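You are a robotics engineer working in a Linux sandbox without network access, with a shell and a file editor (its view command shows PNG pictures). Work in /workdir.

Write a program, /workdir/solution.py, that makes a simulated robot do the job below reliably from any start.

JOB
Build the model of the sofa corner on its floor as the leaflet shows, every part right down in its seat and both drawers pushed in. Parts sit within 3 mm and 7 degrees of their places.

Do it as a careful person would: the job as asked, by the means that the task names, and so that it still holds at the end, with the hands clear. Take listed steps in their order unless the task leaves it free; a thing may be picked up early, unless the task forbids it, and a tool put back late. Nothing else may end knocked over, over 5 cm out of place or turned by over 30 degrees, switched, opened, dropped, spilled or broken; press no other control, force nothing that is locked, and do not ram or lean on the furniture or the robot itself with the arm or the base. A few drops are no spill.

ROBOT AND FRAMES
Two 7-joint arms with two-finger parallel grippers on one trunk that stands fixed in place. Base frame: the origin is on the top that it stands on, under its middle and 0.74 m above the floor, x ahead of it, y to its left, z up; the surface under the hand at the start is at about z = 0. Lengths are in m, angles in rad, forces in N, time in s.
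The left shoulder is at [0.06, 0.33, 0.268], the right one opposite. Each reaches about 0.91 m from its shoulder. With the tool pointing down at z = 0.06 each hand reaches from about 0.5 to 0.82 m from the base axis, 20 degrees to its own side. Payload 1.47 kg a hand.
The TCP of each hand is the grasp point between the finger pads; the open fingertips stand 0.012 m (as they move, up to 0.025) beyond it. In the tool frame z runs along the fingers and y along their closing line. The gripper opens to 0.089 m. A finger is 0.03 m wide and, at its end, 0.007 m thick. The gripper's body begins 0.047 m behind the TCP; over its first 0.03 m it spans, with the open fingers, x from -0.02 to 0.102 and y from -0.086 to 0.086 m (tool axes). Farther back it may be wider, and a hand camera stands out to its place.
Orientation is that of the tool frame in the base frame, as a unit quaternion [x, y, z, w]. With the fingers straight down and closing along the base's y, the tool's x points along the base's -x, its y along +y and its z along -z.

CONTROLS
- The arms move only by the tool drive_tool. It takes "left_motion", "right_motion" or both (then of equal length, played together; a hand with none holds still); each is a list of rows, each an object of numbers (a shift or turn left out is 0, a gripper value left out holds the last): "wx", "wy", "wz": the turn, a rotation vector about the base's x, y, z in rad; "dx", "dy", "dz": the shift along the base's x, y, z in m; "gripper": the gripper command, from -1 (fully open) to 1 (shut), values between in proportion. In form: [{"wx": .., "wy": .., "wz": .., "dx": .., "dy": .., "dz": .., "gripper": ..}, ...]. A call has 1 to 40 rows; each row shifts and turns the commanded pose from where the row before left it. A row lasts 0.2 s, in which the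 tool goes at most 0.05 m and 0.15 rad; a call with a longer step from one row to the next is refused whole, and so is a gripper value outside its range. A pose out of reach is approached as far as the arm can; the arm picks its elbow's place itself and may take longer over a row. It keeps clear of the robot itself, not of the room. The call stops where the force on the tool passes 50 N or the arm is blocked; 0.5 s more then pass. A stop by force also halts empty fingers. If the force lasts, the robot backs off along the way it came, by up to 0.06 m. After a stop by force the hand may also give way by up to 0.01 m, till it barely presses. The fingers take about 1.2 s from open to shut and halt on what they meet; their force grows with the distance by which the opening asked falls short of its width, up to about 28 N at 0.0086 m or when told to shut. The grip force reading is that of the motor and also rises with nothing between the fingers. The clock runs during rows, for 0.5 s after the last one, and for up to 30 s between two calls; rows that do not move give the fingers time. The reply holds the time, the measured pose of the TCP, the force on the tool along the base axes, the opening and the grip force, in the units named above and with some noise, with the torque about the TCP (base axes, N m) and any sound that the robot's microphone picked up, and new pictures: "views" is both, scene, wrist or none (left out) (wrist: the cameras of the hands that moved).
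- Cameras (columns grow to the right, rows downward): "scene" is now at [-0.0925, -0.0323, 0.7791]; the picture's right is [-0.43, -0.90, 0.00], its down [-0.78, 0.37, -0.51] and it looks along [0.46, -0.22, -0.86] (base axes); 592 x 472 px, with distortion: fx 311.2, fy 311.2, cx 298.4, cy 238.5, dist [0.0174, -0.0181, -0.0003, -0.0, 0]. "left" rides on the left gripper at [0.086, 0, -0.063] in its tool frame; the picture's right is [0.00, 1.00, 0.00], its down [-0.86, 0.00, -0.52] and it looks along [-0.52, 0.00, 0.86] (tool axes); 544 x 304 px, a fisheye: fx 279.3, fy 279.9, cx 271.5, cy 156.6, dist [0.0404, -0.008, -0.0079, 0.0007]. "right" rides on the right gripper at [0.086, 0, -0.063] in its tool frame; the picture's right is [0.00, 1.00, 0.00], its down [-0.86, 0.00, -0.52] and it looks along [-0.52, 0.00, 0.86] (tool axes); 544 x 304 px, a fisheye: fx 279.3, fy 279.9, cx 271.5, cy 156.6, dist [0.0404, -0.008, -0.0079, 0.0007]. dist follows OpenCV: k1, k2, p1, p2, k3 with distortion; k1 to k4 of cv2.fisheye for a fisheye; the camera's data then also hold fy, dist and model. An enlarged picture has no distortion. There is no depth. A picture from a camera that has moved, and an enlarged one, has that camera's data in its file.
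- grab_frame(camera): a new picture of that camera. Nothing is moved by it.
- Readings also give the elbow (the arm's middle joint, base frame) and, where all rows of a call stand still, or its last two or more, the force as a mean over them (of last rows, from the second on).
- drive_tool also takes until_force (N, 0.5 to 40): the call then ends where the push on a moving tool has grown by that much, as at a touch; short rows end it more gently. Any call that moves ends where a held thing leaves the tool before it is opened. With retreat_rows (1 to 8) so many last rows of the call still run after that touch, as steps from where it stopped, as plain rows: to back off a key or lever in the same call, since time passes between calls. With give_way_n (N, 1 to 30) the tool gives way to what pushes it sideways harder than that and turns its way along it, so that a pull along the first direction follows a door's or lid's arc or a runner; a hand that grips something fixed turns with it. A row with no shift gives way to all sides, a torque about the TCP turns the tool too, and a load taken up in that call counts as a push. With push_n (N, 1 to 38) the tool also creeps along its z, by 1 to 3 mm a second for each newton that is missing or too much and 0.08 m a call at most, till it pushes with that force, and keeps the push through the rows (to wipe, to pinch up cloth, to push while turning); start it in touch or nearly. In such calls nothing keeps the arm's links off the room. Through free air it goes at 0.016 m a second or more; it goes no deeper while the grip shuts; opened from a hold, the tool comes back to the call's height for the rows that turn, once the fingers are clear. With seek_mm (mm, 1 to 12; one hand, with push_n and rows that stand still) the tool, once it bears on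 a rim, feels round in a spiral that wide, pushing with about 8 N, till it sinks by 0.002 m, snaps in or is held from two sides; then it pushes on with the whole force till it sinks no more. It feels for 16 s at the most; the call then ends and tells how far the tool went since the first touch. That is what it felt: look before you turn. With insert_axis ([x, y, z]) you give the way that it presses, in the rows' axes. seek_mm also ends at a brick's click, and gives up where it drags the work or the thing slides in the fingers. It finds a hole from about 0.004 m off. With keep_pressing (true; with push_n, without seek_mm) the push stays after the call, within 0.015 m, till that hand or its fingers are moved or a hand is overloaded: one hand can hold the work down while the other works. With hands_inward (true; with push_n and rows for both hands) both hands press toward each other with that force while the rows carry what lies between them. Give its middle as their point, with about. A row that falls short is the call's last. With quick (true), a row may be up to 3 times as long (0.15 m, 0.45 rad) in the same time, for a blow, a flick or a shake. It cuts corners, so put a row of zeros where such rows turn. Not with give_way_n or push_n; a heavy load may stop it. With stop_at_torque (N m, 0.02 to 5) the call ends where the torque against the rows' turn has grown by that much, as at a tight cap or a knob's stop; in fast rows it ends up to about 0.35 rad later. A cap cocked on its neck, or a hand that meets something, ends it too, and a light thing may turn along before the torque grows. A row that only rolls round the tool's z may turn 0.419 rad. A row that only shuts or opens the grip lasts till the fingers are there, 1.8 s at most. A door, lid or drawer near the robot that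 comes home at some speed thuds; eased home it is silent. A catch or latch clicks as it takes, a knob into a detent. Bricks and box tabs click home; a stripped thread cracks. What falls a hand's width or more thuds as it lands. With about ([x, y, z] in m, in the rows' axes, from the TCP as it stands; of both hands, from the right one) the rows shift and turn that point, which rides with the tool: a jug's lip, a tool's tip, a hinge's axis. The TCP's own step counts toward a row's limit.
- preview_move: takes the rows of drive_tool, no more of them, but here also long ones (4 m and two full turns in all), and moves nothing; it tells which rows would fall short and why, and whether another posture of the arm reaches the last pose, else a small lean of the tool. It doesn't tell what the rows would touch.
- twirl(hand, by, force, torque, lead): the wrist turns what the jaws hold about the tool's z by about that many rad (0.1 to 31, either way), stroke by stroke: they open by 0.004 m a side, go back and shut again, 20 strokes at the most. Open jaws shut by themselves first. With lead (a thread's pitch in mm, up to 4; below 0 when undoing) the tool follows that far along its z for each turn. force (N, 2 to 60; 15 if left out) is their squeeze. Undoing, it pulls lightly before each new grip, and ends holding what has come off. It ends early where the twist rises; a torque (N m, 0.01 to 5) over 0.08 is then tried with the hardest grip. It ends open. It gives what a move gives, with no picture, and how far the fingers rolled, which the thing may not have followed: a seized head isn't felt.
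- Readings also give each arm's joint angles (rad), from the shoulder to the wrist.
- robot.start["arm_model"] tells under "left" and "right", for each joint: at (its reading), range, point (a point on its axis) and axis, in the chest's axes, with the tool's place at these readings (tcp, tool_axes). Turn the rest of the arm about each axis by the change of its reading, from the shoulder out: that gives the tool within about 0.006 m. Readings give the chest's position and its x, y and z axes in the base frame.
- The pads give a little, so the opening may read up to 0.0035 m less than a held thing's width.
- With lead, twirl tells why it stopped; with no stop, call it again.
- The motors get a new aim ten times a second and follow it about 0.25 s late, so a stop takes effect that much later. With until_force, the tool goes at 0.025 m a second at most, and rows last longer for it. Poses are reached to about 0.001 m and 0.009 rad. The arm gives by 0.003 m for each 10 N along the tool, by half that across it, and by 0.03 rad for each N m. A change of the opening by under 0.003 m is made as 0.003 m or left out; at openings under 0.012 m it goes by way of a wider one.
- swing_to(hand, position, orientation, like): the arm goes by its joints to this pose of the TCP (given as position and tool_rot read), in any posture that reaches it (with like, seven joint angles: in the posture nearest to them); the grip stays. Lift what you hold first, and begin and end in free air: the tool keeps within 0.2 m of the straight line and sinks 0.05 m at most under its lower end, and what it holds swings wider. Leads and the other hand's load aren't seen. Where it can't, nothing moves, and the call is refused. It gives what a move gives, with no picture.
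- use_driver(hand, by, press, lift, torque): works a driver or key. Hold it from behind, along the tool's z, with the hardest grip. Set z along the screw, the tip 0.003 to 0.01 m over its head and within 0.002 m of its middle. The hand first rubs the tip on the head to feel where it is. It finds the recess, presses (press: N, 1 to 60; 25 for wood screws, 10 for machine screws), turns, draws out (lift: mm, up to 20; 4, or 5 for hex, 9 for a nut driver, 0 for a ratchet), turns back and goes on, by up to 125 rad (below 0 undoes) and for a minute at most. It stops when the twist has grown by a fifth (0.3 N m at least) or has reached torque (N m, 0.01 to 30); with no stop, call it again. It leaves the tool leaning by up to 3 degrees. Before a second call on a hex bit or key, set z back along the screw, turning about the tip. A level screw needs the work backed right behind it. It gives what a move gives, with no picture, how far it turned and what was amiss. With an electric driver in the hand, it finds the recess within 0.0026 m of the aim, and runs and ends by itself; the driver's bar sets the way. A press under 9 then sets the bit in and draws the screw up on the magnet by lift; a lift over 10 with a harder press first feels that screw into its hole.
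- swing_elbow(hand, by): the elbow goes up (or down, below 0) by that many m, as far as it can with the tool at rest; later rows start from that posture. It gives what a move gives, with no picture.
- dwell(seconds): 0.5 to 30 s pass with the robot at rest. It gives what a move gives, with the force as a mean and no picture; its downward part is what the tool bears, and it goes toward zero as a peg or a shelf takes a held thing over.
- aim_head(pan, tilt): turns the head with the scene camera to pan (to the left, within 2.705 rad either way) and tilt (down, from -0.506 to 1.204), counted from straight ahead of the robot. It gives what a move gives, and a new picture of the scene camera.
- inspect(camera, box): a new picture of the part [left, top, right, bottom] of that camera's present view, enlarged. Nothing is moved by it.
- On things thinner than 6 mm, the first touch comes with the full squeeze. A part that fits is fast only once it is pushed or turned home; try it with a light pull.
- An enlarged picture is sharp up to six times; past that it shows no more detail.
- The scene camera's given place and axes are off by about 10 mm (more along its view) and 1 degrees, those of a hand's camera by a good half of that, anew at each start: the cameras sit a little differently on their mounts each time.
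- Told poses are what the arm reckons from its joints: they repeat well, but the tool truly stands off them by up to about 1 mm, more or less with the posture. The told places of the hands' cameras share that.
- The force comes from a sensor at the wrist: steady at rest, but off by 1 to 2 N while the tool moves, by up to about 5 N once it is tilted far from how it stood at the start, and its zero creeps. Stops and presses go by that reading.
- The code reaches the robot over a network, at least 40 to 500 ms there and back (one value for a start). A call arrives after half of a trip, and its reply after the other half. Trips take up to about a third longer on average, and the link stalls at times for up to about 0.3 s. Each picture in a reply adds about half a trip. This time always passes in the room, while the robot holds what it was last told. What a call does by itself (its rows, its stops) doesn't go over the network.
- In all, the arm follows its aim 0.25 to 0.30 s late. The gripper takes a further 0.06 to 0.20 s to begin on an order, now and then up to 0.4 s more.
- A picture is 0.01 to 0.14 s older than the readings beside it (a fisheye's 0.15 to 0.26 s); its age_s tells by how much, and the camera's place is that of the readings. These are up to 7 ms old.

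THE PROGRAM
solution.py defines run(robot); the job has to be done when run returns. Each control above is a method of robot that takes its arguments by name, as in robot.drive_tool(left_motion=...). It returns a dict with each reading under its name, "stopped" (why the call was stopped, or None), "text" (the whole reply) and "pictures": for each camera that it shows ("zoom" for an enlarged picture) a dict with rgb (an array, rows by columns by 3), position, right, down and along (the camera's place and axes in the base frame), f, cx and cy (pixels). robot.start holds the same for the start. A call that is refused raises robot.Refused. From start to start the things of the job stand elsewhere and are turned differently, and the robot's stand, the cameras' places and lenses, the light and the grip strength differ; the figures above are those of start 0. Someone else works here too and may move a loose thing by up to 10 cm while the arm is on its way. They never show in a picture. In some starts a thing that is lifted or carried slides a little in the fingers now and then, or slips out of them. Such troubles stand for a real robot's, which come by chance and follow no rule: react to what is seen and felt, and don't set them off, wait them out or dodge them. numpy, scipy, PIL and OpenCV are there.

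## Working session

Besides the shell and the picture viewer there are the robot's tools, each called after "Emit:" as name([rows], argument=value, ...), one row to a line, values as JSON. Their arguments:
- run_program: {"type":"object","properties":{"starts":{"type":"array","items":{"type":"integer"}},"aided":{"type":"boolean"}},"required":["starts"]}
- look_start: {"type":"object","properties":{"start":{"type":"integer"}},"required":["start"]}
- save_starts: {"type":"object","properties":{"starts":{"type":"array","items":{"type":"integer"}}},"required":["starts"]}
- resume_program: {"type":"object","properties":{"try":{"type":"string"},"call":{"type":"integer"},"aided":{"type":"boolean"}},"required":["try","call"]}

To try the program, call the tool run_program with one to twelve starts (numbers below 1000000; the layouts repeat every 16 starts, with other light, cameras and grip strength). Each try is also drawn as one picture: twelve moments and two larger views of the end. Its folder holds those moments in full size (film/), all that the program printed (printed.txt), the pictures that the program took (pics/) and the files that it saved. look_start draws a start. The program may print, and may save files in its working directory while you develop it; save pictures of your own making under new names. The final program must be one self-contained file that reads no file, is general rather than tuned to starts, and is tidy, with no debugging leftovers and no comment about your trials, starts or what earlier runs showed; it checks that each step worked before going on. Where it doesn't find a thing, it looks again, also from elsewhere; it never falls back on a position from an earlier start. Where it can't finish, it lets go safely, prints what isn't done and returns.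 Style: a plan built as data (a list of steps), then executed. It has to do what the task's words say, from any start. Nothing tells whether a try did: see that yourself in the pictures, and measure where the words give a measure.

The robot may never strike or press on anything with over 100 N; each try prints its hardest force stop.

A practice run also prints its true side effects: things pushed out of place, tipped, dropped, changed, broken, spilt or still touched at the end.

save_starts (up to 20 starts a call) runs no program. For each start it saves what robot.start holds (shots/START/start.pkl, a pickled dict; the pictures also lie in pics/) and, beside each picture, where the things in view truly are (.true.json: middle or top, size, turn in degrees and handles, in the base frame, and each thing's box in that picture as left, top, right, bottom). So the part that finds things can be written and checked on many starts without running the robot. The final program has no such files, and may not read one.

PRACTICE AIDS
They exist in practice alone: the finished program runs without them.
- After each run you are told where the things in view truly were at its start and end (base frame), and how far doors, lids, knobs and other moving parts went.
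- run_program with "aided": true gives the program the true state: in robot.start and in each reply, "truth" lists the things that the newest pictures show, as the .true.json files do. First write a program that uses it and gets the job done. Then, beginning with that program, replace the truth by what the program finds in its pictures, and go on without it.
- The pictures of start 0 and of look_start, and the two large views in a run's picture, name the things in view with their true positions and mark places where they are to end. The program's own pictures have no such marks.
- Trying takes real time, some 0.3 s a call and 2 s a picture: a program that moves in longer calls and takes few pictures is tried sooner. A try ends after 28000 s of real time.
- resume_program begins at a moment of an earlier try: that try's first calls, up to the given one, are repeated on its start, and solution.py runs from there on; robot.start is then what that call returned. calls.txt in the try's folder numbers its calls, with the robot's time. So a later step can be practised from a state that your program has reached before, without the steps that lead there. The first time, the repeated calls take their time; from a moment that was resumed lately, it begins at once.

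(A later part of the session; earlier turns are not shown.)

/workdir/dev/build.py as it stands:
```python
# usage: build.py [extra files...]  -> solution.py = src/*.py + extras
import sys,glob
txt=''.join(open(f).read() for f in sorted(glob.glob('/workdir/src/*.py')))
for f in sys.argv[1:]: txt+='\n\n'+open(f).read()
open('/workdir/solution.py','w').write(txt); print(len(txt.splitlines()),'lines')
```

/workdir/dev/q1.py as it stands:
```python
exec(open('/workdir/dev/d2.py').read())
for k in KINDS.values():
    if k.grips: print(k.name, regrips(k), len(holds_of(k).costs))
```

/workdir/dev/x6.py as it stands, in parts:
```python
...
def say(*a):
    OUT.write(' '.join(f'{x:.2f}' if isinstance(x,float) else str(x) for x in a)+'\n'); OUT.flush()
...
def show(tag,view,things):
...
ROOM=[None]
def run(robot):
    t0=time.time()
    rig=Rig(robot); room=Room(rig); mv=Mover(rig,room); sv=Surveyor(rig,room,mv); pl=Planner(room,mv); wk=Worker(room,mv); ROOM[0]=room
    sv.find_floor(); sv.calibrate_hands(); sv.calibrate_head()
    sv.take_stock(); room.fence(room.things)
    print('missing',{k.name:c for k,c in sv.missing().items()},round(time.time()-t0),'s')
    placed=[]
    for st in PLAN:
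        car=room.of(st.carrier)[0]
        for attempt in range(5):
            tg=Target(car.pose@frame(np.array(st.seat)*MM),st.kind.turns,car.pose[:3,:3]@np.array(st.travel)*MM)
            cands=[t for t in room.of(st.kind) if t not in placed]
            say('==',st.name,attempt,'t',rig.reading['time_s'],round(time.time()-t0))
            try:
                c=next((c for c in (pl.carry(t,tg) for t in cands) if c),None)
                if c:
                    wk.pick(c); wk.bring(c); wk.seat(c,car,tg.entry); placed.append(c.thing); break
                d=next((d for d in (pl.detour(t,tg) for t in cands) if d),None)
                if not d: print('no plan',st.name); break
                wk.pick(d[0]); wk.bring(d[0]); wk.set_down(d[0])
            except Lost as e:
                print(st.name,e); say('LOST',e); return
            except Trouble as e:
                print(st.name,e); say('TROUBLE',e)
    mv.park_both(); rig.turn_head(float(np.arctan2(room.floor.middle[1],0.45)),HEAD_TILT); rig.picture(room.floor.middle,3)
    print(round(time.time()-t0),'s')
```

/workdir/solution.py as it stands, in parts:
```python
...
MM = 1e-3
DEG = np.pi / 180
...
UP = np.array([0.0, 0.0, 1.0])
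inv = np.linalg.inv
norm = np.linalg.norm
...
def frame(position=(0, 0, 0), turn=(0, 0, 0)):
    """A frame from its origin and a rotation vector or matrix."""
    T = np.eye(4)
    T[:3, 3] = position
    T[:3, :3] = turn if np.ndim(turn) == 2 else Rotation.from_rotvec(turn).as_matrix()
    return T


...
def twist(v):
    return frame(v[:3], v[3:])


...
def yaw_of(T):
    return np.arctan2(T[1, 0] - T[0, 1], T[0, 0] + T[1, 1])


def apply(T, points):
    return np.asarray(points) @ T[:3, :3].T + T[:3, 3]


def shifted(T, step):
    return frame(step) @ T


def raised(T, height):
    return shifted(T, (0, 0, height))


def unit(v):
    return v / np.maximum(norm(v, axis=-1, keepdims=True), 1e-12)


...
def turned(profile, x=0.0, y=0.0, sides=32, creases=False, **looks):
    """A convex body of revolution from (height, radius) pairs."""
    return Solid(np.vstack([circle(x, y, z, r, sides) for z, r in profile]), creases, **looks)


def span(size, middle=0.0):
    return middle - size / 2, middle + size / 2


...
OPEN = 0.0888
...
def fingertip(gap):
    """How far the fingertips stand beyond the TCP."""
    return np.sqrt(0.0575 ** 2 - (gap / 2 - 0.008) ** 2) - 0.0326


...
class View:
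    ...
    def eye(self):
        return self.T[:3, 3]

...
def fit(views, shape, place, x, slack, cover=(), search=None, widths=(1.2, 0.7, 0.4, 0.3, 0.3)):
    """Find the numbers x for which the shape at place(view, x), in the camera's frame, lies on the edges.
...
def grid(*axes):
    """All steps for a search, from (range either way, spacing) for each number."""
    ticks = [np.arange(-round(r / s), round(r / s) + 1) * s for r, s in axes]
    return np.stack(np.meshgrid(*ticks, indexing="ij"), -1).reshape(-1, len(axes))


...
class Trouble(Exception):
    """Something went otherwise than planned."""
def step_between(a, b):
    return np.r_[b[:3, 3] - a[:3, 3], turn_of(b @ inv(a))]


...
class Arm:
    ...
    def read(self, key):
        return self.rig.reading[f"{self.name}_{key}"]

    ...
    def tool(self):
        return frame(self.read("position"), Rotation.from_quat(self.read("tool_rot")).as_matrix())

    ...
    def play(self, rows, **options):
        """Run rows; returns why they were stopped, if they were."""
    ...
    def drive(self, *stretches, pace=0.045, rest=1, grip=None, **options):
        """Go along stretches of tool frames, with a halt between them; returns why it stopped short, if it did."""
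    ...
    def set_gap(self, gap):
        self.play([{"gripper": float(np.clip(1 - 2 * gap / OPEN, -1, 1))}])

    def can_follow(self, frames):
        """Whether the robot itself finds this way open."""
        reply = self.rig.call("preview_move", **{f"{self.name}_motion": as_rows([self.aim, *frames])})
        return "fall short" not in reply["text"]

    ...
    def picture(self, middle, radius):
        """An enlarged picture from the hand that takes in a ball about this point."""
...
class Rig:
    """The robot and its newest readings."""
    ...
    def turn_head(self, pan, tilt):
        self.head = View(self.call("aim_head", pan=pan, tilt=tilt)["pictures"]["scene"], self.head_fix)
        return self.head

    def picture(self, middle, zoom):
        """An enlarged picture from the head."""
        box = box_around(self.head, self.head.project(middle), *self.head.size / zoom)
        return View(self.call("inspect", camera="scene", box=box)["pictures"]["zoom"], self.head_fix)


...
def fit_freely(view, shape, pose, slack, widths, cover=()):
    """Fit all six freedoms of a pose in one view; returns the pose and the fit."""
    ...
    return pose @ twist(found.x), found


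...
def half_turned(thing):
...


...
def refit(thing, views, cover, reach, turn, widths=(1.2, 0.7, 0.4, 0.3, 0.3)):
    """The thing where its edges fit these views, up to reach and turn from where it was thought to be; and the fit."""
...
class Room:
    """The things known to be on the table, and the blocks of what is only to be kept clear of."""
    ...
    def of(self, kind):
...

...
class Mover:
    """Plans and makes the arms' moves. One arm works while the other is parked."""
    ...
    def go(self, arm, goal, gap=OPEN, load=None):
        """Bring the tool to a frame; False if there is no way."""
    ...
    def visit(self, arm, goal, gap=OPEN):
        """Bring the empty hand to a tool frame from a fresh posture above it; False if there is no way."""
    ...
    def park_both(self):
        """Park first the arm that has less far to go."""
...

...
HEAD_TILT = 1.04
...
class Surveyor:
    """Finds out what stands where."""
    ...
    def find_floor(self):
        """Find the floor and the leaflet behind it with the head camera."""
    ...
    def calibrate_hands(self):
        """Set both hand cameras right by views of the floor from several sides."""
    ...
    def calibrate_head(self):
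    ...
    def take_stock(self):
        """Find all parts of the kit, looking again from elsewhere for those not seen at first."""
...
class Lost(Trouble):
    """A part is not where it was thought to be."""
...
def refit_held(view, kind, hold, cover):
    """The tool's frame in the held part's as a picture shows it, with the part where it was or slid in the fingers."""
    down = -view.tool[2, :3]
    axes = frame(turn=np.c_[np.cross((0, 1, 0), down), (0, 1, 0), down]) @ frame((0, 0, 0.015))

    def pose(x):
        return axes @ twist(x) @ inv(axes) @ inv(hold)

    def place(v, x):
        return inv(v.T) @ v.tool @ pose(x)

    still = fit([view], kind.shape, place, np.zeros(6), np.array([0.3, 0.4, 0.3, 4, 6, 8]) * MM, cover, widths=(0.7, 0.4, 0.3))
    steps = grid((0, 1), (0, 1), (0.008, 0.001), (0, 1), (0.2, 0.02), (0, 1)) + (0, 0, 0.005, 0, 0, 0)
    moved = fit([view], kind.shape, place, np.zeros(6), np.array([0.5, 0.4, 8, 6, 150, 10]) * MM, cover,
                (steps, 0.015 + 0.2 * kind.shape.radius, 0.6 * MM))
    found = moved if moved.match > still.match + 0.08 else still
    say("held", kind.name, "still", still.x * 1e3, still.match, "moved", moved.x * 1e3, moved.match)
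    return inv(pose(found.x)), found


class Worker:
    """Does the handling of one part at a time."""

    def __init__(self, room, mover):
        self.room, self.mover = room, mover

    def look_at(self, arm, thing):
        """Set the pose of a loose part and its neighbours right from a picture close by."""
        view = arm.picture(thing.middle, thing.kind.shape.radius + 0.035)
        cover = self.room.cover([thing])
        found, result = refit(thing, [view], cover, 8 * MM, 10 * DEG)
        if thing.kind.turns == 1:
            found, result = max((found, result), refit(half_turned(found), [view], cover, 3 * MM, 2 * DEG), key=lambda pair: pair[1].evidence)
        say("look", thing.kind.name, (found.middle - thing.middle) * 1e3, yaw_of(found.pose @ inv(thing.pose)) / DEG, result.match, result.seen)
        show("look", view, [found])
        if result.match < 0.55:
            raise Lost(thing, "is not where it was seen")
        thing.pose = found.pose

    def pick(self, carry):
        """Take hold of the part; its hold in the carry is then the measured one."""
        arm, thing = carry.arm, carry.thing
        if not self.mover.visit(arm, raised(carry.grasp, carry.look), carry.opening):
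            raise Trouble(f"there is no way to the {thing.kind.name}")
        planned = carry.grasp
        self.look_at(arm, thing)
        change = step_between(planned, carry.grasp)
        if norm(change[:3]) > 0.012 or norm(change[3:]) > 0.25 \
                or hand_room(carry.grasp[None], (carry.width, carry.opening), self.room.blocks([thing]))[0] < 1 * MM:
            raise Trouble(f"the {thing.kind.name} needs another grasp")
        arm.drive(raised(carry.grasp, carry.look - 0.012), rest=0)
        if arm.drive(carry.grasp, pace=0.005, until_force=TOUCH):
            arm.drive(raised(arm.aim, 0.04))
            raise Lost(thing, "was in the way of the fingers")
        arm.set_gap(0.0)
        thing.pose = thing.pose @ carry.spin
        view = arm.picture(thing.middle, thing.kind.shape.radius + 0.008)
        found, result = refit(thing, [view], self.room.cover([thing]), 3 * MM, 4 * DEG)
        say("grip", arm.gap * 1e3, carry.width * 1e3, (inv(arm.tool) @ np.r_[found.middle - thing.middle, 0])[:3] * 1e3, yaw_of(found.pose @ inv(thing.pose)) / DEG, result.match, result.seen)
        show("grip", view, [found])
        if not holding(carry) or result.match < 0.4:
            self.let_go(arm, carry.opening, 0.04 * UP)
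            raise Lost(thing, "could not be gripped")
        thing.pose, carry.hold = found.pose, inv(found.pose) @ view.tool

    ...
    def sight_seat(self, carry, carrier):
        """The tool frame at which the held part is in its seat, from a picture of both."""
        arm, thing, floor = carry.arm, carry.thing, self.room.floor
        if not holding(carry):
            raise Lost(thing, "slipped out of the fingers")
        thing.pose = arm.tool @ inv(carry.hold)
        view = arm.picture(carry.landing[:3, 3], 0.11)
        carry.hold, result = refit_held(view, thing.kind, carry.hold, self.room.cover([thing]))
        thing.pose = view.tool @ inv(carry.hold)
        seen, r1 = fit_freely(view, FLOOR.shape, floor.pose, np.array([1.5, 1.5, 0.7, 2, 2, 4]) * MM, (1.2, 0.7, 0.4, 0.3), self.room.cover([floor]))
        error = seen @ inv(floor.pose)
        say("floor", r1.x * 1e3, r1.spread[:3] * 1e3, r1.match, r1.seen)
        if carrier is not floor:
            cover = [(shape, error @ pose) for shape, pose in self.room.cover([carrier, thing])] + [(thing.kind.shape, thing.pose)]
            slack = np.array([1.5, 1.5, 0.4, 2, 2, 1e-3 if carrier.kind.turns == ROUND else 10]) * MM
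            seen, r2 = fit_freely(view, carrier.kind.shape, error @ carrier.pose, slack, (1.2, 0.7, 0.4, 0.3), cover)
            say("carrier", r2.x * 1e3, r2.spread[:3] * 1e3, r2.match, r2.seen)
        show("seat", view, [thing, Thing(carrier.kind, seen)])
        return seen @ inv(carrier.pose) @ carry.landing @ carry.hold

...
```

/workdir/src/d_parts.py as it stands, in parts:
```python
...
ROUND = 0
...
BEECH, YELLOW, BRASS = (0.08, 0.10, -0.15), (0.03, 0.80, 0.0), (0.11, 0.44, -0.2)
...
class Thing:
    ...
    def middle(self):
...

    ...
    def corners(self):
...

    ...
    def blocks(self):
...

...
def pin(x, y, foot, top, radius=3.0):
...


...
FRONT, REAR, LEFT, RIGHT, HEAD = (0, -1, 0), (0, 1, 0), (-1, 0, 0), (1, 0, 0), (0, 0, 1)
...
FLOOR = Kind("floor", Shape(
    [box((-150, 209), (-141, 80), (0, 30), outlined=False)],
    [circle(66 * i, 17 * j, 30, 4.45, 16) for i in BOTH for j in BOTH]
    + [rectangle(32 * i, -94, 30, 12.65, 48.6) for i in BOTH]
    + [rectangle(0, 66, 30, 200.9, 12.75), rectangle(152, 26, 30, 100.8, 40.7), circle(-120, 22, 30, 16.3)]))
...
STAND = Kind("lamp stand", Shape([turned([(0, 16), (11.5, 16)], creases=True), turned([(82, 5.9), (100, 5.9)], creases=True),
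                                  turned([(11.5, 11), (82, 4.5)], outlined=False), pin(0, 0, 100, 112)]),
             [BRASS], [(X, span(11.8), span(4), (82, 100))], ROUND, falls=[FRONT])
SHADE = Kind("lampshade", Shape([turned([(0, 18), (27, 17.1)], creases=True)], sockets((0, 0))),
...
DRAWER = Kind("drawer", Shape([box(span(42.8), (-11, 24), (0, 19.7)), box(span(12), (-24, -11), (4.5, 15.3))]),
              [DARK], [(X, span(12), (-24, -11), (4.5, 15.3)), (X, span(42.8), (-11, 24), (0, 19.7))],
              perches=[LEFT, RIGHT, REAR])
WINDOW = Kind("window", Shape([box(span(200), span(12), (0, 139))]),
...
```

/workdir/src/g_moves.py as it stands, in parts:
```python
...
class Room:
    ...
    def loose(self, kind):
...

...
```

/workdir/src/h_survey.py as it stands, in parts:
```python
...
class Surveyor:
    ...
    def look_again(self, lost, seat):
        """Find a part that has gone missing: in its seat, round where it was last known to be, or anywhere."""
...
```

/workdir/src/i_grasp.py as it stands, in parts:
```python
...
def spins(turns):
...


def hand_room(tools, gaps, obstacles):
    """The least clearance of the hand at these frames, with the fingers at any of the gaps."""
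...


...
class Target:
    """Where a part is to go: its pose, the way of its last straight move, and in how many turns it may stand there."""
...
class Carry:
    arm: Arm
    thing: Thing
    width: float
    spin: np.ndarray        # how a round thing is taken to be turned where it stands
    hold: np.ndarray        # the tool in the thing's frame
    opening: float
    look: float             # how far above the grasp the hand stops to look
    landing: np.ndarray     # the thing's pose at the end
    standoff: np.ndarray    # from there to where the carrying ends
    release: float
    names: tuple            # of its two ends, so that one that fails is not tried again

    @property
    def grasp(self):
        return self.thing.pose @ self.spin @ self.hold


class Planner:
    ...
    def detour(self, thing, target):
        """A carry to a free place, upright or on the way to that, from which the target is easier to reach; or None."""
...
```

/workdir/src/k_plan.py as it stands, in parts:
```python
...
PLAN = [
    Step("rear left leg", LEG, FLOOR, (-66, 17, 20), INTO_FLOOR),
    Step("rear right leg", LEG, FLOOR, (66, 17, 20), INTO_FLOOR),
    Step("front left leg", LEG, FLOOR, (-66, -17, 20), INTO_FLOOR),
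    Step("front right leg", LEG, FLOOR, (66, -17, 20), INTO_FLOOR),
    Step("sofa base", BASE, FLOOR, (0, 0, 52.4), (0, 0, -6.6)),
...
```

```bash
cd /workdir && ls runs/007_start4/ | head -80 | tr '\n' ' '; grep -n "stand\|shade\|window\|top" dev/dims.py | head
```

```text
calls.txt film film.png pics printed.txt solution.py v01_floor.pkl v02_floor.pkl v03_floor.pkl v04_floor.pkl v05_trestle.pkl v06_trestle.pkl v07_trestle.pkl v08_top.pkl v09_top.pkl v10_stand.pkl v11_stand.pkl v12_stand.pkl v13_shade.pkl v14_shade.pkl v15_side.pkl v16_side.pkl v17_vase.pkl v18_vase.pkl v19_drawer.pkl v20_drawer.pkl v21_drawer.pkl v22_window.pkl v23_window.pkl v24_leg.pkl v25_leg.pkl v26_base.pkl v27_base.pkl v28_base.pkl v29_pad.pkl v30_arm.pkl v31_arm.pkl v32_arm.pkl v33_back.pkl v34_back.pkl v35_back.pkl v36_floor.pkl v37_floor.pkl v38_floor.pkl v39_floor.pkl 25:def stand(p): r,h,c,z1,z2,d,z3,e=p; return Shape(lathe([(0,r),(h,r)],[(z1,c),(z2,c)],[(z2,d),(z3,d),(112,e)],creases=True))
26:def shade(p): return Shape(lathe([(0,p[0]),(p[2],p[1])],creases=True))
30:def window(p): return Shape([box(span(p[0]),span(p[1]),(20,p[2]))])
41: top=(sbox,['v08','v09'],[104,54,9],(.069,-.144,99),.5),
42: stand=(stand,['v10','v11','v12'],[16,8,5.5,84,102,3,110,1.7],(.234,-.205,0),1.5),
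43: shade=(shade,['v13','v14'],[17.5,16.5,27],(.361,-.447,0),.5),
47: window=(window,['v22','v23'],[200,12,146],(.47,-.31,-90),2))
52:    T=start(V,make(p),x,y,yaw,*((0.025,0.0) if name=='vase' else (0.02,0.1) if name=='window' else (0.003,0.02)))
```

```bash
cd /workdir && rm -f pics/m.png && python - <<'EOF'
import pickle,cv2,numpy as np
ims=[]
for n in 'v08_top v10_stand v11_stand v13_shade v19_drawer v22_window v23_window v15_side'.split():
    d=pickle.load(open(f'runs/007_start4/{n}.pkl','rb')); im=d['zoom']['rgb'][::-1,::-1,::-1]
    ims.append(cv2.resize(im,(400,400),interpolation=cv2.INTER_AREA))
cv2.imwrite('pics/m.png',np.vstack([np.hstack(ims[:4]),np.hstack(ims[4:])]))
EOF
```

```text
(no output)
```

View /workdir/pics/m.png

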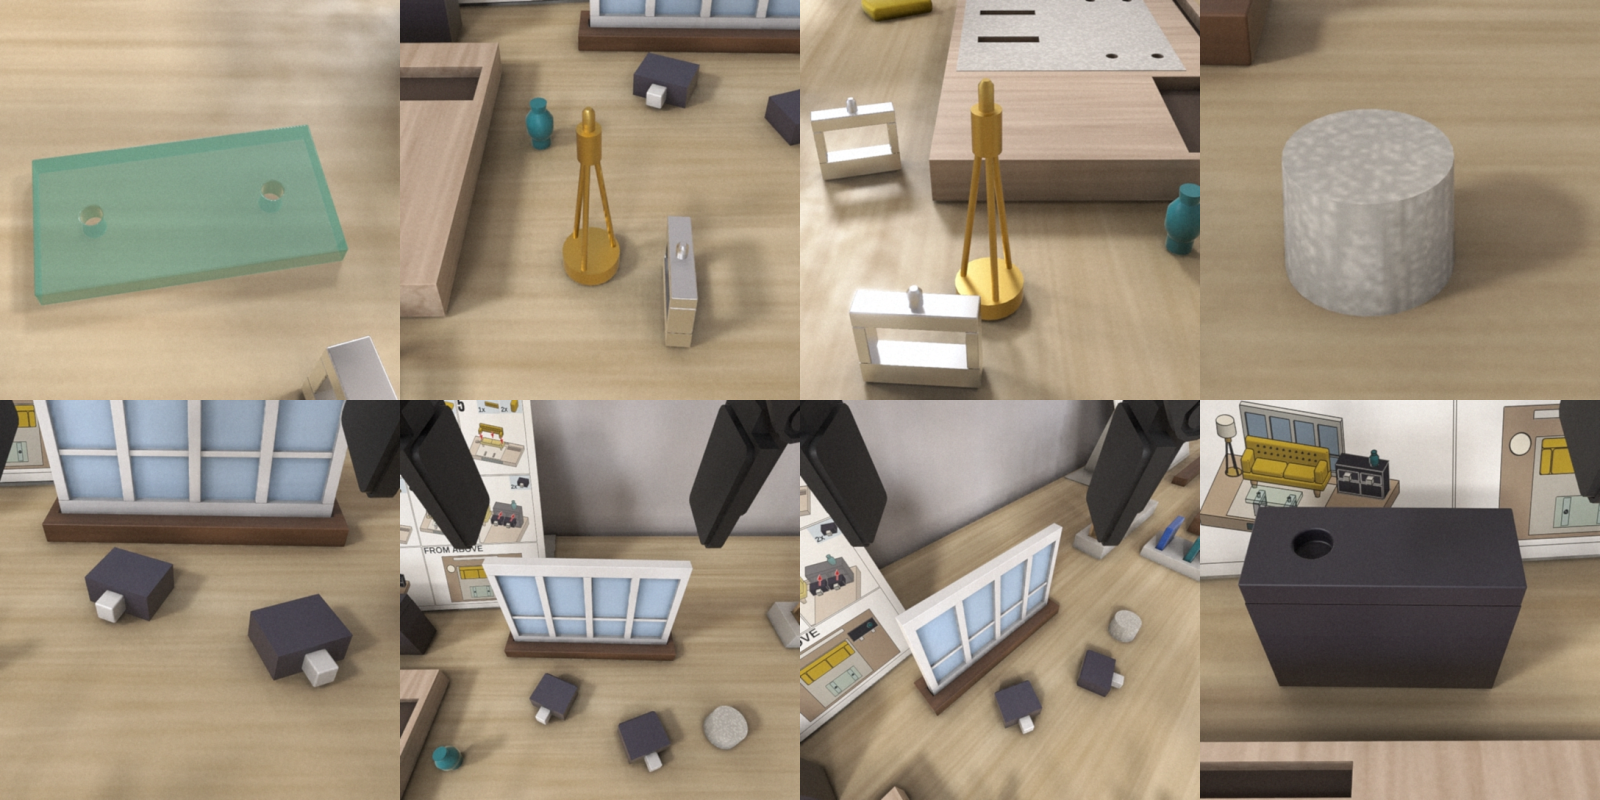

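```bash
cd /workdir && python - <<'EOF'
def sub(f,a,b,c=1):
    s=open(f).read(); assert s.count(a)>=1,(f,a); open(f,'w').write(s.replace(a,b,c))
P='src/d_parts.py'
sub(P,'''turned([(11.5, 11), (82, 4.5)], outlined=False), pin(0, 0, 100, 112)]),
             [BRASS], [(X, span(11.8), span(4), (82, 100))], ROUND''','''turned([(11.5, 11), (64, 6)], outlined=False), turned([(64, 6), (82, 4.5)], outlined=False),
                                  pin(0, 0, 100, 112)]),
             [BRASS], [(X, span(11.8), span(4), (82, 100)), (X, span(32), span(4), (0, 11.5))], ROUND''')
sub(P,"(X, span(42.8), (-11, 24), (0, 19.7))],\n              perches=[LEFT, RIGHT, REAR])","(X, span(42.8), (-11, 24), (0, 19.7)),\n                       (Z, span(12), (-24, -11), (4.5, 15.3)), (Z, span(42.8), (-11, 24), (0, 19.7))], perches=[LEFT, RIGHT, REAR])")
EOF
python dev/q1.py
cat > src/j_work.py <<'EOF'


# ---------------------------------------------------------------------------
# Picking up, carrying and seating
# ---------------------------------------------------------------------------

TOUCH = 5.0             # N
CREEP = 1.2 * MM        # a row's length where a touch is expected
LOW_HOVER = 7 * MM      # how far before the mouth of the seat the last picture is taken
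SEATED = 1.5 * MM       # how far short of the end of its way a part may stop
SURE = 0.72             # the least match of a part that is where it is thought to be


def refit_held(view, kind, hold, cover):
    """The tool's frame in the held part's as a picture shows it, with the part where it was or slid in the fingers."""
    down = -view.tool[2, :3]
    axes = frame(turn=np.c_[np.cross((0, 1, 0), down), (0, 1, 0), down]) @ frame((0, 0, 0.015))

    def pose(x):
        return axes @ twist(x) @ inv(axes) @ inv(hold)

    def place(v, x):
        return inv(v.T) @ v.tool @ pose(x)

    still = fit([view], kind.shape, place, np.zeros(6), np.array([0.3, 0.4, 0.3, 4, 6, 8]) * MM, cover, widths=(0.7, 0.4, 0.3))
    steps = grid((0, 1), (0, 1), (0.008, 0.001), (0, 1), (0.2, 0.02), (0, 1)) + (0, 0, 0.005, 0, 0, 0)
    moved = fit([view], kind.shape, place, np.zeros(6), np.array([0.5, 0.4, 8, 6, 150, 10]) * MM, cover,
                (steps, 0.015 + 0.2 * kind.shape.radius, 0.6 * MM))
    found = moved if moved.match > still.match + 0.08 else still
    say("held", kind.name, "still", still.x * 1e3, still.match, "moved", moved.x * 1e3, moved.match)
    return inv(pose(found.x)), found


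def holding(carry):
    return abs(carry.arm.gap - carry.width + 1.5 * MM) < 3.5 * MM


def check_hold(carry):
    """Note where the carried part is now; raises Lost if it has left the fingers."""
    carry.thing.pose = carry.arm.tool @ inv(carry.hold)
    if not holding(carry) or "left the tool" in (carry.arm.rig.reading["stopped"] or ""):
        raise Lost(carry.thing, "slipped out of the fingers")


class Blocked(Trouble):
    """One end of a carry can't be reached in the way planned."""

    def __init__(self, carry, end):
        super().__init__(f"the {carry.arm.name} hand can't {('take', 'deliver')[end]} the {carry.thing.kind.name} that way")
        self.name = carry.names[end]


class Worker:
    """Does the handling of one part at a time."""

    def __init__(self, room, mover):
        self.room, self.mover = room, mover

    def look_at(self, arm, thing):
        """Set the pose of a loose thing right from a picture close by; returns the fit."""
        view = arm.picture(thing.middle, thing.kind.shape.radius + 0.035)
        cover = self.room.cover([thing])
        found, result = refit(thing, [view], cover, 8 * MM, 10 * DEG)
        if thing.kind.turns == 1:
            twin = refit(half_turned(found), [view], cover, 3 * MM, 2 * DEG)
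            found, result = max((found, result), twin, key=lambda pair: pair[1].evidence)
        say("look", thing.kind.name, (found.middle - thing.middle) * 1e3, yaw_of(found.pose @ inv(thing.pose)) / DEG, result.match, result.seen)
        show("look", view, [found])
        if result.match > SURE:
            thing.pose = found.pose
        return result

    def pick(self, carry):
        """Take hold of the part; its hold in the carry is then the measured one."""
        arm, thing, planned = carry.arm, carry.thing, carry.grasp
        if not self.mover.visit(arm, raised(planned, carry.look), carry.opening):
            raise Blocked(carry, 0)
        if self.look_at(arm, thing).match < SURE:
            raise Lost(thing, "is not where it was seen")
        gaps = carry.width, carry.opening
        for other in self.room.things:
            if other.kind.grips and other is not thing and not other.seated and hand_room(carry.grasp[None], gaps, other.blocks)[0] < 6 * MM:
                self.look_at(arm, other)
        change = step_between(planned, carry.grasp)
        if norm(change[:3]) > 0.012 or norm(change[3:]) > 0.25 or hand_room(carry.grasp[None], gaps, self.room.blocks([thing]))[0] < 1 * MM:
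            raise Trouble(f"the {thing.kind.name} needs another grasp")
        if not arm.can_follow([raised(carry.grasp, carry.look - 0.012), carry.grasp]):
            raise Blocked(carry, 0)
        arm.drive(raised(carry.grasp, carry.look - 0.012), rest=0)
        if arm.drive(carry.grasp, pace=0.005, until_force=TOUCH):
            arm.drive(raised(carry.grasp, carry.look))
            raise Lost(thing, "was in the way of the fingers")
        thing.pose, carry.spin = thing.pose @ carry.spin, np.eye(4)
        self.grip(carry)

    def grip(self, carry):
        """Shut the fingers if the part is still between them, and measure how it sits there."""
        arm, thing = carry.arm, carry.thing
        for gap, least in ((None, 0.4), (0.0, 0.4))[1:]:
            arm.set_gap(gap)
            view = arm.picture(thing.middle, thing.kind.shape.radius + 0.008)
            found, result = refit(thing, [view], self.room.cover([thing]), 3 * MM, 4 * DEG)
            say("grip", arm.gap * 1e3, carry.width * 1e3, (inv(arm.tool) @ np.r_[found.middle - thing.middle, 0])[:3] * 1e3, yaw_of(found.pose @ inv(thing.pose)) / DEG, result.match, result.seen)
            show("grip", view, [found])
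            if not holding(carry) or result.match < least:
                self.let_go(arm, min(max(carry.opening, arm.gap + 8 * MM), OPEN), carry.look * UP)
                raise Lost(thing, "could not be gripped")
        thing.pose, carry.hold = found.pose, inv(found.pose) @ view.tool
        carry.origin = found.pose

    def let_go(self, arm, gap, away):
        arm.set_gap(gap)
        arm.drive(shifted(arm.aim, away), pace=0.015)

    def transport(self, carry, pose):
        """Carry the part to a pose; False if there is no way."""
        try:
            arrived = self.mover.go(carry.arm, pose @ carry.hold, carry.width, (carry.thing, inv(carry.hold)))
        except Trouble:
            check_hold(carry)
            raise
        check_hold(carry)
        return arrived

    def bring(self, carry):
        """Carry the part to just before its landing, or else put it back."""
        try:
            arrived = self.transport(carry, shifted(carry.landing, carry.standoff))
        except Lost:
            raise
        except Trouble as trouble:
            print(f"On the way with the {carry.thing.kind.name}: {trouble}.")
            arrived = False
        if not arrived:
            self.put_back(carry)
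            raise Blocked(carry, 1)

    def put_back(self, carry):
        """Stand the part where it was taken from or, if there is no way there, on what is under it."""
        if norm(carry.thing.pose[:3, 3] - carry.origin[:3, 3]) < 3 * MM or self.transport(carry, raised(carry.origin, 0.02)):
            self.set_down(carry, carry.origin, carry.opening)
        else:
            self.set_down(carry, raised(carry.thing.pose, -carry.thing.corners[:, 2].min()), carry.opening)
            raise Lost(carry.thing, "had to be left on the way")

    def set_down(self, carry, pose, release):
        """Lower the carried part from above a pose till it touches, and let go."""
        arm, thing = carry.arm, carry.thing
        view = arm.picture(thing.middle, thing.kind.shape.radius + 0.02)
        carry.hold, _ = refit_held(view, thing.kind, carry.hold, ())
        goal = pose @ carry.hold
        if not arm.drive(raised(goal, 4 * MM), pace=0.005, until_force=TOUCH):
            arm.drive(raised(goal, -3 * MM), pace=CREEP, rest=0, until_force=3.0)
        check_hold(carry)
        say("set down", step_between(goal, arm.tool) * 1e3)
        thing.pose = pose
        self.let_go(arm, release, 0.04 * UP)

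    def sight(self, view, thing, carrier):
        """The carrier's pose as this view shows it, where the camera's own errors are those for the part."""
        floor = self.room.floor
        seen, r1 = fit_freely(view, FLOOR.shape, floor.pose, np.array([1.5, 1.5, 0.7, 2, 2, 4]) * MM, (1.2, 0.7, 0.4, 0.3), self.room.cover([floor]))
        error = seen @ inv(floor.pose)
        say("floor", r1.x * 1e3, r1.spread[:3] * 1e3, r1.match, r1.seen)
        if carrier is not floor:
            cover = [(shape, error @ pose) for shape, pose in self.room.cover([carrier, thing])] + [(thing.kind.shape, thing.pose)]
            slack = np.array([1.5, 1.5, 0.4, 2, 2, 1e-3 if carrier.kind.turns == ROUND else 10]) * MM
            seen, r2 = fit_freely(view, carrier.kind.shape, error @ carrier.pose, slack, (1.2, 0.7, 0.4, 0.3), cover)
            say("carrier", r2.x * 1e3, r2.spread[:3] * 1e3, r2.match, r2.seen)
        return seen

    def sight_seat(self, carry, carrier):
        """The tool frame at which the held part is in its seat, from a picture of both."""
        arm, thing = carry.arm, carry.thing
        check_hold(carry)
        view = arm.picture(carry.landing[:3, 3], 0.11)
        carry.hold, _ = refit_held(view, thing.kind, carry.hold, self.room.cover([thing]))
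        thing.pose = view.tool @ inv(carry.hold)
        seen = self.sight(view, thing, carrier)
        show("seat", view, [thing, Thing(carrier.kind, seen)])
        return seen @ inv(carrier.pose) @ carry.landing @ carry.hold

    def insert(self, carry, carrier, entry):
        """Move the carried part home in its seat; False if it doesn't go in."""
        arm, way = carry.arm, unit(entry)
        goal = self.sight_seat(carry, carrier)
        if norm(carry.standoff) > norm(entry) + LOW_HOVER + 6 * MM:
            arm.drive(shifted(goal, carry.standoff + 3 * MM * way), rest=0)
            arm.drive(shifted(goal, -entry - LOW_HOVER * way), pace=0.005, rest=2, until_force=TOUCH)
            goal = self.sight_seat(carry, carrier)
        for feel in (False, False, True, True):
            arm.drive(shifted(goal, -entry - 6 * MM * way), shifted(goal, -entry - 2.5 * MM * way), rest=1)
            check_hold(carry)
            stopped = arm.drive(shifted(goal, 3 * MM * way), pace=CREEP, rest=0, until_force=TOUCH)
            check_hold(carry)
            say("insert", bool(stopped), "short", (goal[:3, 3] - arm.tool[:3, 3]) @ way * 1e3, "off", step_between(goal, arm.tool) * 1e3, arm.force)
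            if feel and (goal[:3, 3] - arm.tool[:3, 3]) @ way > SEATED:
                arm.play([{}] * 2, push_n=10, seek_mm=3, insert_axis=way.tolist())
                check_hold(carry)
                say("seek", step_between(goal, arm.tool) * 1e3, arm.rig.reading["text"][:300])
            short = (goal[:3, 3] - arm.tool[:3, 3]) @ way
            if short < SEATED:
                return True
            arm.drive(shifted(arm.aim, -(max(norm(entry) - short, 0) + 5 * MM) * way), pace=0.004, rest=2)
            goal = self.sight_seat(carry, carrier)
        return False

    def seat(self, carry, carrier, entry):
        """Put the carried part home and let go; its pose is then the one that a last picture shows."""
        arm, thing = carry.arm, carry.thing
        if not self.insert(carry, carrier, entry):
            arm.drive(shifted(carry.landing, carry.standoff) @ carry.hold, pace=0.01)
            check_hold(carry)
            self.put_back(carry)
            raise Blocked(carry, 1)
        thing.pose = carry.landing
        self.let_go(arm, carry.release, -0.012 * unit(entry))
        arm.drive(raised(arm.aim, 0.04), rest=2)
        view = arm.picture(thing.middle, max(thing.kind.shape.radius + 0.03, 0.09))
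        error = self.sight(view, thing, self.room.floor) @ inv(self.room.floor.pose)
        cover = [(shape, error @ pose) for shape, pose in self.room.cover([thing])]
        slack = np.array([2, 2, 2, 20, 20, 1e-3 if thing.kind.turns == ROUND else 20]) * MM
        pose, result = fit_freely(view, thing.kind.shape, error @ carry.landing, slack, (1.5, 1, 0.6, 0.4), cover)
        say("after", result.x * 1e3, result.match, result.seen)
        show("after", view, [Thing(thing.kind, pose)])
        if result.match < 0.55:
            raise Lost(thing, "is not to be seen in its seat")
        thing.pose = inv(error) @ pose
EOF
python - <<'EOF'
def sub(f,a,b,c=1):
    s=open(f).read(); assert s.count(a)>=1,(f,a); open(f,'w').write(s.replace(a,b,c))
sub('/workdir/src/i_grasp.py','''is not tried again

''','''is not tried again
    origin: np.ndarray = None   # where the thing was taken from

''')
open('/workdir/src/k_plan.py','a').write('''
ATTEMPTS = 12
IN_PLACE, IN_LINE = 2.5 * MM, 4 * DEG


def in_place(thing, target):
    """The pose of the seat if the thing stands in it, else None."""
    poses = target.pose @ spins(target.turns)
    pose = poses[np.argmax(np.einsum("nij,ij->n", poses[:, :3, :3], thing.pose[:3, :3]))]
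    off = step_between(pose, thing.pose)
    turn = off[3:5] if target.turns == ROUND else off[3:]
    return pose if norm(off[:3]) < IN_PLACE and norm(turn) < IN_LINE else None


class Builder:
    """Works through the plan."""

    def __init__(self, robot):
        self.rig = Rig(robot)
        self.room = Room(self.rig)
        self.mover = Mover(self.rig, self.room)
        self.surveyor = Surveyor(self.rig, self.room, self.mover)
        self.planner = Planner(self.room, self.mover)
        self.worker = Worker(self.room, self.mover)
        self.done = {}

    def get_ready(self):
        self.surveyor.find_floor()
        self.surveyor.calibrate_hands()
        self.surveyor.calibrate_head()
        self.surveyor.take_stock()

    def target(self, step):
        carrier = self.room.of(step.carrier)[0].pose
        return Target(carrier @ frame(np.array(step.seat) * MM), step.kind.turns, carrier[:3, :3] @ np.array(step.travel) * MM)

    def advance(self, step, target):
        """Take a part to the seat, or to a place from which it can be taken there."""
        parts = self.room.loose(step.kind)
        carry = next(filter(None, (self.planner.carry(thing, target) for thing in parts)), None)
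        if carry:
            say("carry", describe(carry))
            self.worker.pick(carry)
            self.worker.bring(carry)
            self.worker.seat(carry, self.room.of(step.carrier)[0], target.entry)
            return
        carry = next(filter(None, (self.planner.detour(thing, target) for thing in parts)), None)
        if carry:
            say("detour", describe(carry))
            self.worker.pick(carry)
            self.worker.bring(carry)
            self.worker.set_down(carry, carry.landing, carry.release)
        elif parts:
            self.planner.barred.clear()
            raise Lost(parts[0], "can't be taken as it was seen")
        else:
            self.surveyor.take_stock(fallen=True)

    def do(self, step):
        """Carry out one step, and see that its part is in the seat."""
        target = self.target(step)
        self.planner.barred.clear()
        for _ in range(ATTEMPTS):
            say("==", step.name, "t", self.rig.reading["time_s"], clock())
            try:
                self.advance(step, target)
            except Trouble as trouble:
                print(f"{step.name}: {trouble}.")
                say("TROUBLE", trouble)
                if isinstance(trouble, Blocked):
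                    self.planner.barred.add(trouble.name)
                elif isinstance(trouble, Lost):
                    self.surveyor.look_again(trouble.thing, target.pose)
            for thing in self.room.loose(step.kind):
                pose = in_place(thing, target)
                if pose is not None:
                    thing.pose, thing.seated, self.done[step.name] = pose, True, thing
                    return
        raise Trouble(f"the {step.name} could not be put in its seat")


def run(robot):
    builder = Builder(robot)
    ROOM[0] = builder.room
    try:
        builder.get_ready()
        for step in PLAN:
            builder.do(step)
    except Trouble as trouble:
        print(f"Stopped: {trouble}.")
    builder.mover.park_both()
    finish(builder)
    undone = [step.name for step in PLAN if step.name not in builder.done]
    print(f"Not done: {', '.join(undone)}." if undone else "The model is built.")
''')
s=open('/workdir/dev/x6.py').read()
s=s[:s.index('def run(robot):')]+'''T0=time.time()
def clock(): return round(time.time()-T0)
def describe(c):
    def tilt(T): return np.copysign(np.arccos(np.clip(-T[2,2],-1,1)),T[2,0])/DEG
    return f'{c.arm.name[0].upper()} from {(c.thing.middle*1e3).round()} w{c.width*1e3:.0f} t{tilt(c.grasp):.0f}/{tilt(c.landing@c.hold):.0f} m{(c.opening-c.width)*500:.0f}/{(c.release-c.width)*500:.0f} h{(apply(c.hold,(0,0,fingertip(c.width)))*1e3).round().astype(int).tolist()} so{norm(c.standoff)*1e3:.0f}'
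def finish(b):
    fl=b.room.floor
    b.rig.turn_head(float(np.arctan2(fl.middle[1],0.45)),HEAD_TILT); v=b.rig.picture(fl.middle+0.03*UP,4)
    cv2.imwrite('final.jpg',v.rgb[...,::-1])
    pickle.dump([(t.kind.name,t.pose,t.seated) for t in b.room.things],open('room.pkl','wb'))
    say('floor pose',fl.pose[:3,3]*1e3,yaw_of(fl.pose)/DEG); print(clock(),'s')
'''
open('/workdir/dev/x7.py','w').write(s)
EOF
python dev/build.py dev/x7.py && python -c "import solution" && rm -f log.txt; python -m pyflakes solution.py 2>/dev/null | head
```

```text
leg [0. 1.] 2285
base [0. 2. 1. 1.] 4176
pad [0. 2. 1. 1.] 13656
back [0. 2. 2. 1. 1.] 10040
armrest [0. 1. 1. 1. 2.] 20864
trestle [0. 1. 1.] 12894
table top [0.] 6928
lamp stand [0. 1.] 2851
lampshade [0. 1. 2.] 2360
sideboard [0. 2. 2. 1. 1.] 17648
vase [0. 1.] 2376
drawer [0. 2. 2. 1.] 17632
window [ 0. inf] 4304
2121 lines
```

Emit:
run_program(starts=[0,2,4,9])

```text
start 0: the program ran to its end; ended at 1215 s after 812 calls; force stops 0; side effects: none; picture: runs/021_start0/film.png
truly, at the start (base frame, m): model sofa leg middle [0.103, -0.178, 0.02], turned -41.0 degrees; model sofa leg middle [0.363, -0.011, 0.02], turned -155.0 degrees; model sofa leg middle [0.365, 0.296, 0.02], turned -65.0 degrees; model sofa leg middle [0.581, 0.06, 0.02], turned -95.0 degrees; model sofa base middle [0.294, 0.036, 0.012], turned -88.0 degrees; model seat pad middle [0.435, 0.094, 0.007], turned -94.0 degrees; model armrest middle [0.161, 0.176, 0.016], turned -69.0 degrees; model seat pad middle [0.44, 0.01, 0.007], turned -35.0 degrees; model armrest middle [0.265, 0.18, 0.016], turned -81.0 degrees; model sofa back middle [0.452, -0.23, 0.025], turned -90.0 degrees; model table trestle middle [0.134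, -0.47, 0.025], turned -86.0 degrees; model table trestle middle [0.209, -0.496, 0.025], turned -58.0 degrees; model table top middle [0.13, -0.715, 0.005], turned -74.0 degrees; model lamp stand middle [0.374, -0.65, 0.056], turned 41.0 degrees; model lampshade middle [0.143, -0.549, 0.014], turned 105.0 degrees; model sideboard middle [0.328, -0.55, 0.039], turned 128.0 degrees
truly, at the end (base frame, m): model sofa leg middle [0.358, -0.286, 0.039], turned -41.0 degrees; model sofa leg middle [0.324, -0.154, 0.039], turned -124.0 degrees; model sofa leg middle [0.358, -0.154, 0.039], turned -125.0 degrees; model sofa leg middle [0.324, -0.286, 0.039], turned -109.0 degrees; model sofa base middle [0.341, -0.22, 0.064], turned -90.0 degrees; model seat pad middle [0.333, -0.187, 0.075], turned -90.0 degrees; model armrest middle [0.334, -0.145, 0.084], turned -90.0 degrees; model seat pad middle [0.333, -0.253, 0.075], turned -90.0 degrees; model armrest middle [0.333, -0.295, 0.084], turned -90.0 degrees; model sofa back middle [0.362, -0.22, 0.093], turned -90.0 degrees; model table trestle middle [0.246, -0.252, 0.045], turned 89.0 degrees; model table trestle middle [0.246, -0.188, 0.045], turned 90.0 degrees; model table top middle [0.246, -0.219, 0.067], turned 90.0 degrees; model lamp stand middle [0.362, -0.099, 0.076], turned 131.0 degrees; model lampshade middle [0.363, -0.099, 0.134], turned -151.0 degrees; model sideboard middle [0.366, -0.372, 0.059], turned -90.0 degrees
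left 5 [0.26 0.4  0.25 0.24 0.25]
right 5 [0.12 0.12 0.23 0.28 0.3 ]
table top: the table top is not where it was seen.
vase: the vase is not where it was seen.
vase: the vase is not where it was seen.
vase: the vase was in the way of the fingers.
vase: the vase is not where it was seen.
vase: the vase is not where it was seen.
vase: the vase is not where it was seen.
vase: the vase is not where it was seen.
vase: the vase is not where it was seen.
vase: the vase is not where it was seen.
vase: the vase is not where it was seen.
vase: the vase is not where it was seen.
vase: the vase is not where it was seen.
Stopped: the vase could not be put in its seat.
710 s
Not done: vase, left drawer, right drawer, window.

start 2: the program ran to its end; ended at 2122 s after 1556 calls; force stops 0; side effects: none; picture: runs/021_start2/film.png
truly, at the start (base frame, m): model sofa leg middle [0.078, 0.147, 0.02], turned 157.0 degrees; model sofa leg middle [0.338, 0.259, 0.02], turned 160.0 degrees; model sofa leg middle [0.388, 0.183, 0.02], turned 52.0 degrees; model sofa leg middle [0.326, 0.184, 0.02], turned -147.0 degrees; model sofa base middle [0.3, 0.032, 0.012], turned -88.0 degrees; model seat pad middle [0.382, -0.023, 0.007], turned -175.0 degrees; model armrest middle [0.153, -0.075, 0.016], turned -153.0 degrees; model seat pad middle [0.549, 0.0, 0.007], turned 9.0 degrees; model armrest middle [0.397, 0.045, 0.016], turned -106.0 degrees; model sofa back middle [0.552, 0.144, 0.025], turned -161.0 degrees; model table trestle middle [0.116, -0.428, 0.025], turned -94.0 degrees; model table trestle middle [0.215, -0.559, 0.025], turned -123.0 degrees; model table top middle [0.11, -0.51, 0.005], turned -135.0 degrees; model lamp stand middle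 [0.59, -0.668, 0.056], turned 77.0 degrees; model lampshade middle [0.163, -0.623, 0.014], turned -169.0 degrees; model sideboard middle [0.344, -0.514, 0.039], turned -28.0 degrees
truly, at the end (base frame, m): model sofa leg middle [0.357, -0.153, 0.04], turned 67.0 degrees; model sofa leg middle [0.357, -0.286, 0.04], turned 145.0 degrees; model sofa leg middle [0.323, -0.153, 0.04], turned 43.0 degrees; model sofa leg middle [0.304, -0.153, 0.036], turned -69.0 degrees; model sofa base middle [0.3, 0.032, 0.012], turned -88.0 degrees; model seat pad middle [0.382, -0.023, 0.007], turned -175.0 degrees; model armrest middle [0.153, -0.075, 0.016], turned -153.0 degrees; model seat pad middle [0.549, 0.0, 0.007], turned 9.0 degrees; model armrest middle [0.397, 0.045, 0.016], turned -106.0 degrees; model sofa back middle [0.552, 0.144, 0.025], turned -161.0 degrees; model table trestle middle [0.116, -0.428, 0.025], turned -94.0 degrees; model table trestle middle [0.215, -0.559, 0.025], turned -123.0 degrees; model table top middle [0.11, -0.51, 0.005], turned -135.0 degrees; model lamp stand middle [0.59, -0.668, 0.056], turned 77.0 degrees; model lampshade middle [0.163, -0.623, 0.014], turned -169.0 degrees; model sideboard middle [0.344, -0.514, 0.039], turned -28.0 degrees
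left 5 [0.12 0.23 0.08 0.08 0.13]
right 6 [0.31 0.32 0.24 0.39 0.38 0.52]
front left leg: the leg slipped out of the fingers.
front right leg: the leg can't be taken as it was seen.
front right leg: the leg is not where it was seen.
front right leg: the leg is not where it was seen.
Stopped: the front right leg could not be put in its seat.
1331 s
Not done: front right leg, sofa base, left seat pad, right seat pad, sofa back, left armrest, right armrest, left trestle, right trestle, table top, lamp stand, lampshade, sideboard, vase, left drawer, right drawer, window.

start 4: the program ran to its end; ended at 761 s after 467 calls; force stops 0; side effects: none; picture: runs/021_start4/film.png
truly, at the start (base frame, m): model sofa leg middle [0.425, 0.297, 0.02], turned 161.0 degrees; model sofa leg middle [0.332, 0.465, 0.02], turned -76.0 degrees; model sofa leg middle [0.435, 0.361, 0.02], turned -34.0 degrees; model sofa leg middle [0.161, 0.322, 0.02], turned -122.0 degrees; model sofa base middle [0.318, 0.351, 0.012], turned -103.0 degrees; model seat pad middle [0.206, 0.516, 0.007], turned 77.0 degrees; model armrest middle [0.29, 0.507, 0.016], turned 122.0 degrees; model seat pad middle [0.133, 0.204, 0.007], turned -151.0 degrees; model armrest middle [0.473, 0.117, 0.016], turned 160.0 degrees; model sofa back middle [0.508, 0.452, 0.025], turned 88.0 degrees; model table trestle middle [0.153, -0.095, 0.025], turned -75.0 degrees; model table trestle middle [0.208, -0.25, 0.025], turned -94.0 degrees; model table top middle [0.069, -0.144, 0.005], turned 99.0 degrees; model lamp stand middle [0.234, -0.205, 0.056], turned -166.0 degrees; model lampshade middle [0.361, -0.447, 0.014], turned -4.0 degrees; model sideboard middle [0.477, -0.032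, 0.039], turned 89.0 degrees
truly, at the end (base frame, m): model sofa leg middle [0.323, 0.146, 0.039], turned 146.0 degrees; model sofa leg middle [0.357, 0.014, 0.039], turned -166.0 degrees; model sofa leg middle [0.323, 0.014, 0.039], turned -62.0 degrees; model sofa leg middle [0.357, 0.146, 0.039], turned -140.0 degrees; model sofa base middle [0.341, 0.08, 0.064], turned -90.0 degrees; model seat pad middle [0.333, 0.112, 0.075], turned 90.0 degrees; model armrest middle [0.29, 0.507, 0.016], turned 122.0 degrees; model seat pad middle [0.333, 0.047, 0.075], turned 90.0 degrees; model armrest middle [0.473, 0.117, 0.016], turned 160.0 degrees; model sofa back middle [0.508, 0.452, 0.025], turned 88.0 degrees; model table trestle middle [0.153, -0.095, 0.025], turned -75.0 degrees; model table trestle middle [0.208, -0.25, 0.025], turned -94.0 degrees; model table top middle [0.069, -0.144, 0.005], turned 99.0 degrees; model lamp stand middle [0.234, -0.205, 0.056], turned -166.0 degrees; model lampshade middle [0.361, -0.447, 0.014], turned -4.0 degrees; model sideboard middle [0.477, -0.032, 0.039], turned 89.0 degrees
right 6 [0.24 0.26 0.33 0.32 0.26 0.21]
left 6 [0.3  0.16 0.48 0.16 0.22 0.12]
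rear left leg: the left hand can't deliver the leg that way.
sofa base: the base slipped out of the fingers.
right seat pad: the right hand can't take the pad that way.
right seat pad: the right hand can't take the pad that way.
sofa back: the back needs another grasp.
sofa back: the back needs another grasp.
sofa back: the back needs another grasp.
sofa back: the back needs another grasp.
sofa back: the back needs another grasp.
sofa back: the back needs another grasp.
sofa back: the back needs another grasp.
sofa back: the back needs another grasp.
sofa back: the back needs another grasp.
sofa back: the back needs another grasp.
sofa back: the back needs another grasp.
sofa back: the back needs another grasp.
Stopped: the sofa back could not be put in its seat.
460 s
Not done: sofa back, left armrest, right armrest, left trestle, right trestle, table top, lamp stand, lampshade, sideboard, vase, left drawer, right drawer, window.

start 9: the program ran to its end; ended at 2092 s after 1428 calls; force stops 0; side effects: none; picture: runs/021_start9/film.png
truly, at the start (base frame, m): model sofa leg middle [0.329, 0.267, 0.02], turned 59.0 degrees; model sofa leg middle [0.42, 0.169, 0.02], turned -47.0 degrees; model sofa leg middle [0.562, -0.009, 0.02], turned 165.0 degrees; model sofa base middle [0.308, 0.044, 0.012], turned -94.0 degrees; model seat pad middle [0.391, 0.004, 0.007], turned -101.0 degrees; model armrest middle [0.561, 0.049, 0.016], turned -137.0 degrees; model seat pad middle [0.438, 0.246, 0.007], turned -152.0 degrees; model armrest middle [0.392, 0.089, 0.016], turned 70.0 degrees; model sofa back middle [0.469, 0.037, 0.025], turned -89.0 degrees; model table trestle middle [0.279, -0.457, 0.025], turned -95.0 degrees; model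 table trestle middle [0.259, -0.531, 0.025], turned -80.0 degrees; model table top middle [0.072, -0.54, 0.005], turned -60.0 degrees; model lamp stand middle [0.245, -0.687, 0.056], turned 173.0 degrees; model lampshade middle [0.213, -0.583, 0.014], turned -74.0 degrees; model sideboard middle [0.39, -0.513, 0.039], turned -90.0 degrees; model drawer middle [0.571, -0.602, 0.01], turned 32.0 degrees
truly, at the end (base frame, m): model sofa leg middle [0.324, -0.154, 0.039], turned 44.0 degrees; model sofa leg middle [0.358, -0.286, 0.039], turned -91.0 degrees; model sofa leg middle [0.323, -0.286, 0.039], turned 91.0 degrees; model sofa base middle [0.341, -0.219, 0.064], turned -90.0 degrees; model seat pad middle [0.333, -0.186, 0.075], turned -90.0 degrees; model armrest middle [0.333, -0.143, 0.084], turned 90.0 degrees; model seat pad middle [0.332, -0.252, 0.075], turned -90.0 degrees; model armrest middle [0.333, -0.294, 0.084], turned 90.0 degrees; model sofa back middle [0.361, -0.219, 0.093], turned -90.0 degrees; model table trestle middle [0.246, -0.188, 0.045], turned -90.0 degrees; model table trestle middle [0.246, -0.252, 0.045], turned 90.0 degrees; model table top middle [0.245, -0.219, 0.067], turned 90.0 degrees; model lamp stand middle [0.362, -0.1, 0.076], turned -117.0 degrees; model lampshade middle [0.363, -0.1, 0.134], turned 15.0 degrees; model sideboard middle [0.367, -0.371, 0.059], turned -90.0 degrees; model drawer middle [0.359, -0.395, 0.076], turned 90.0 degrees
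left 5 [0.37 0.28 0.26 0.17 0.32]
right 6 [0.87 0.51 0.27 0.27 0.29 0.25]
right armrest: the armrest could not be gripped.
left drawer: the drawer slipped out of the fingers.
right drawer: the drawer is not where it was seen.
right drawer: the drawer is not where it was seen.
right drawer: the drawer is not where it was seen.
right drawer: the drawer is not where it was seen.
right drawer: the drawer is not to be seen in its seat.
Stopped: the right drawer could not be put in its seat.
1139 s
Not done: right drawer, window.
```

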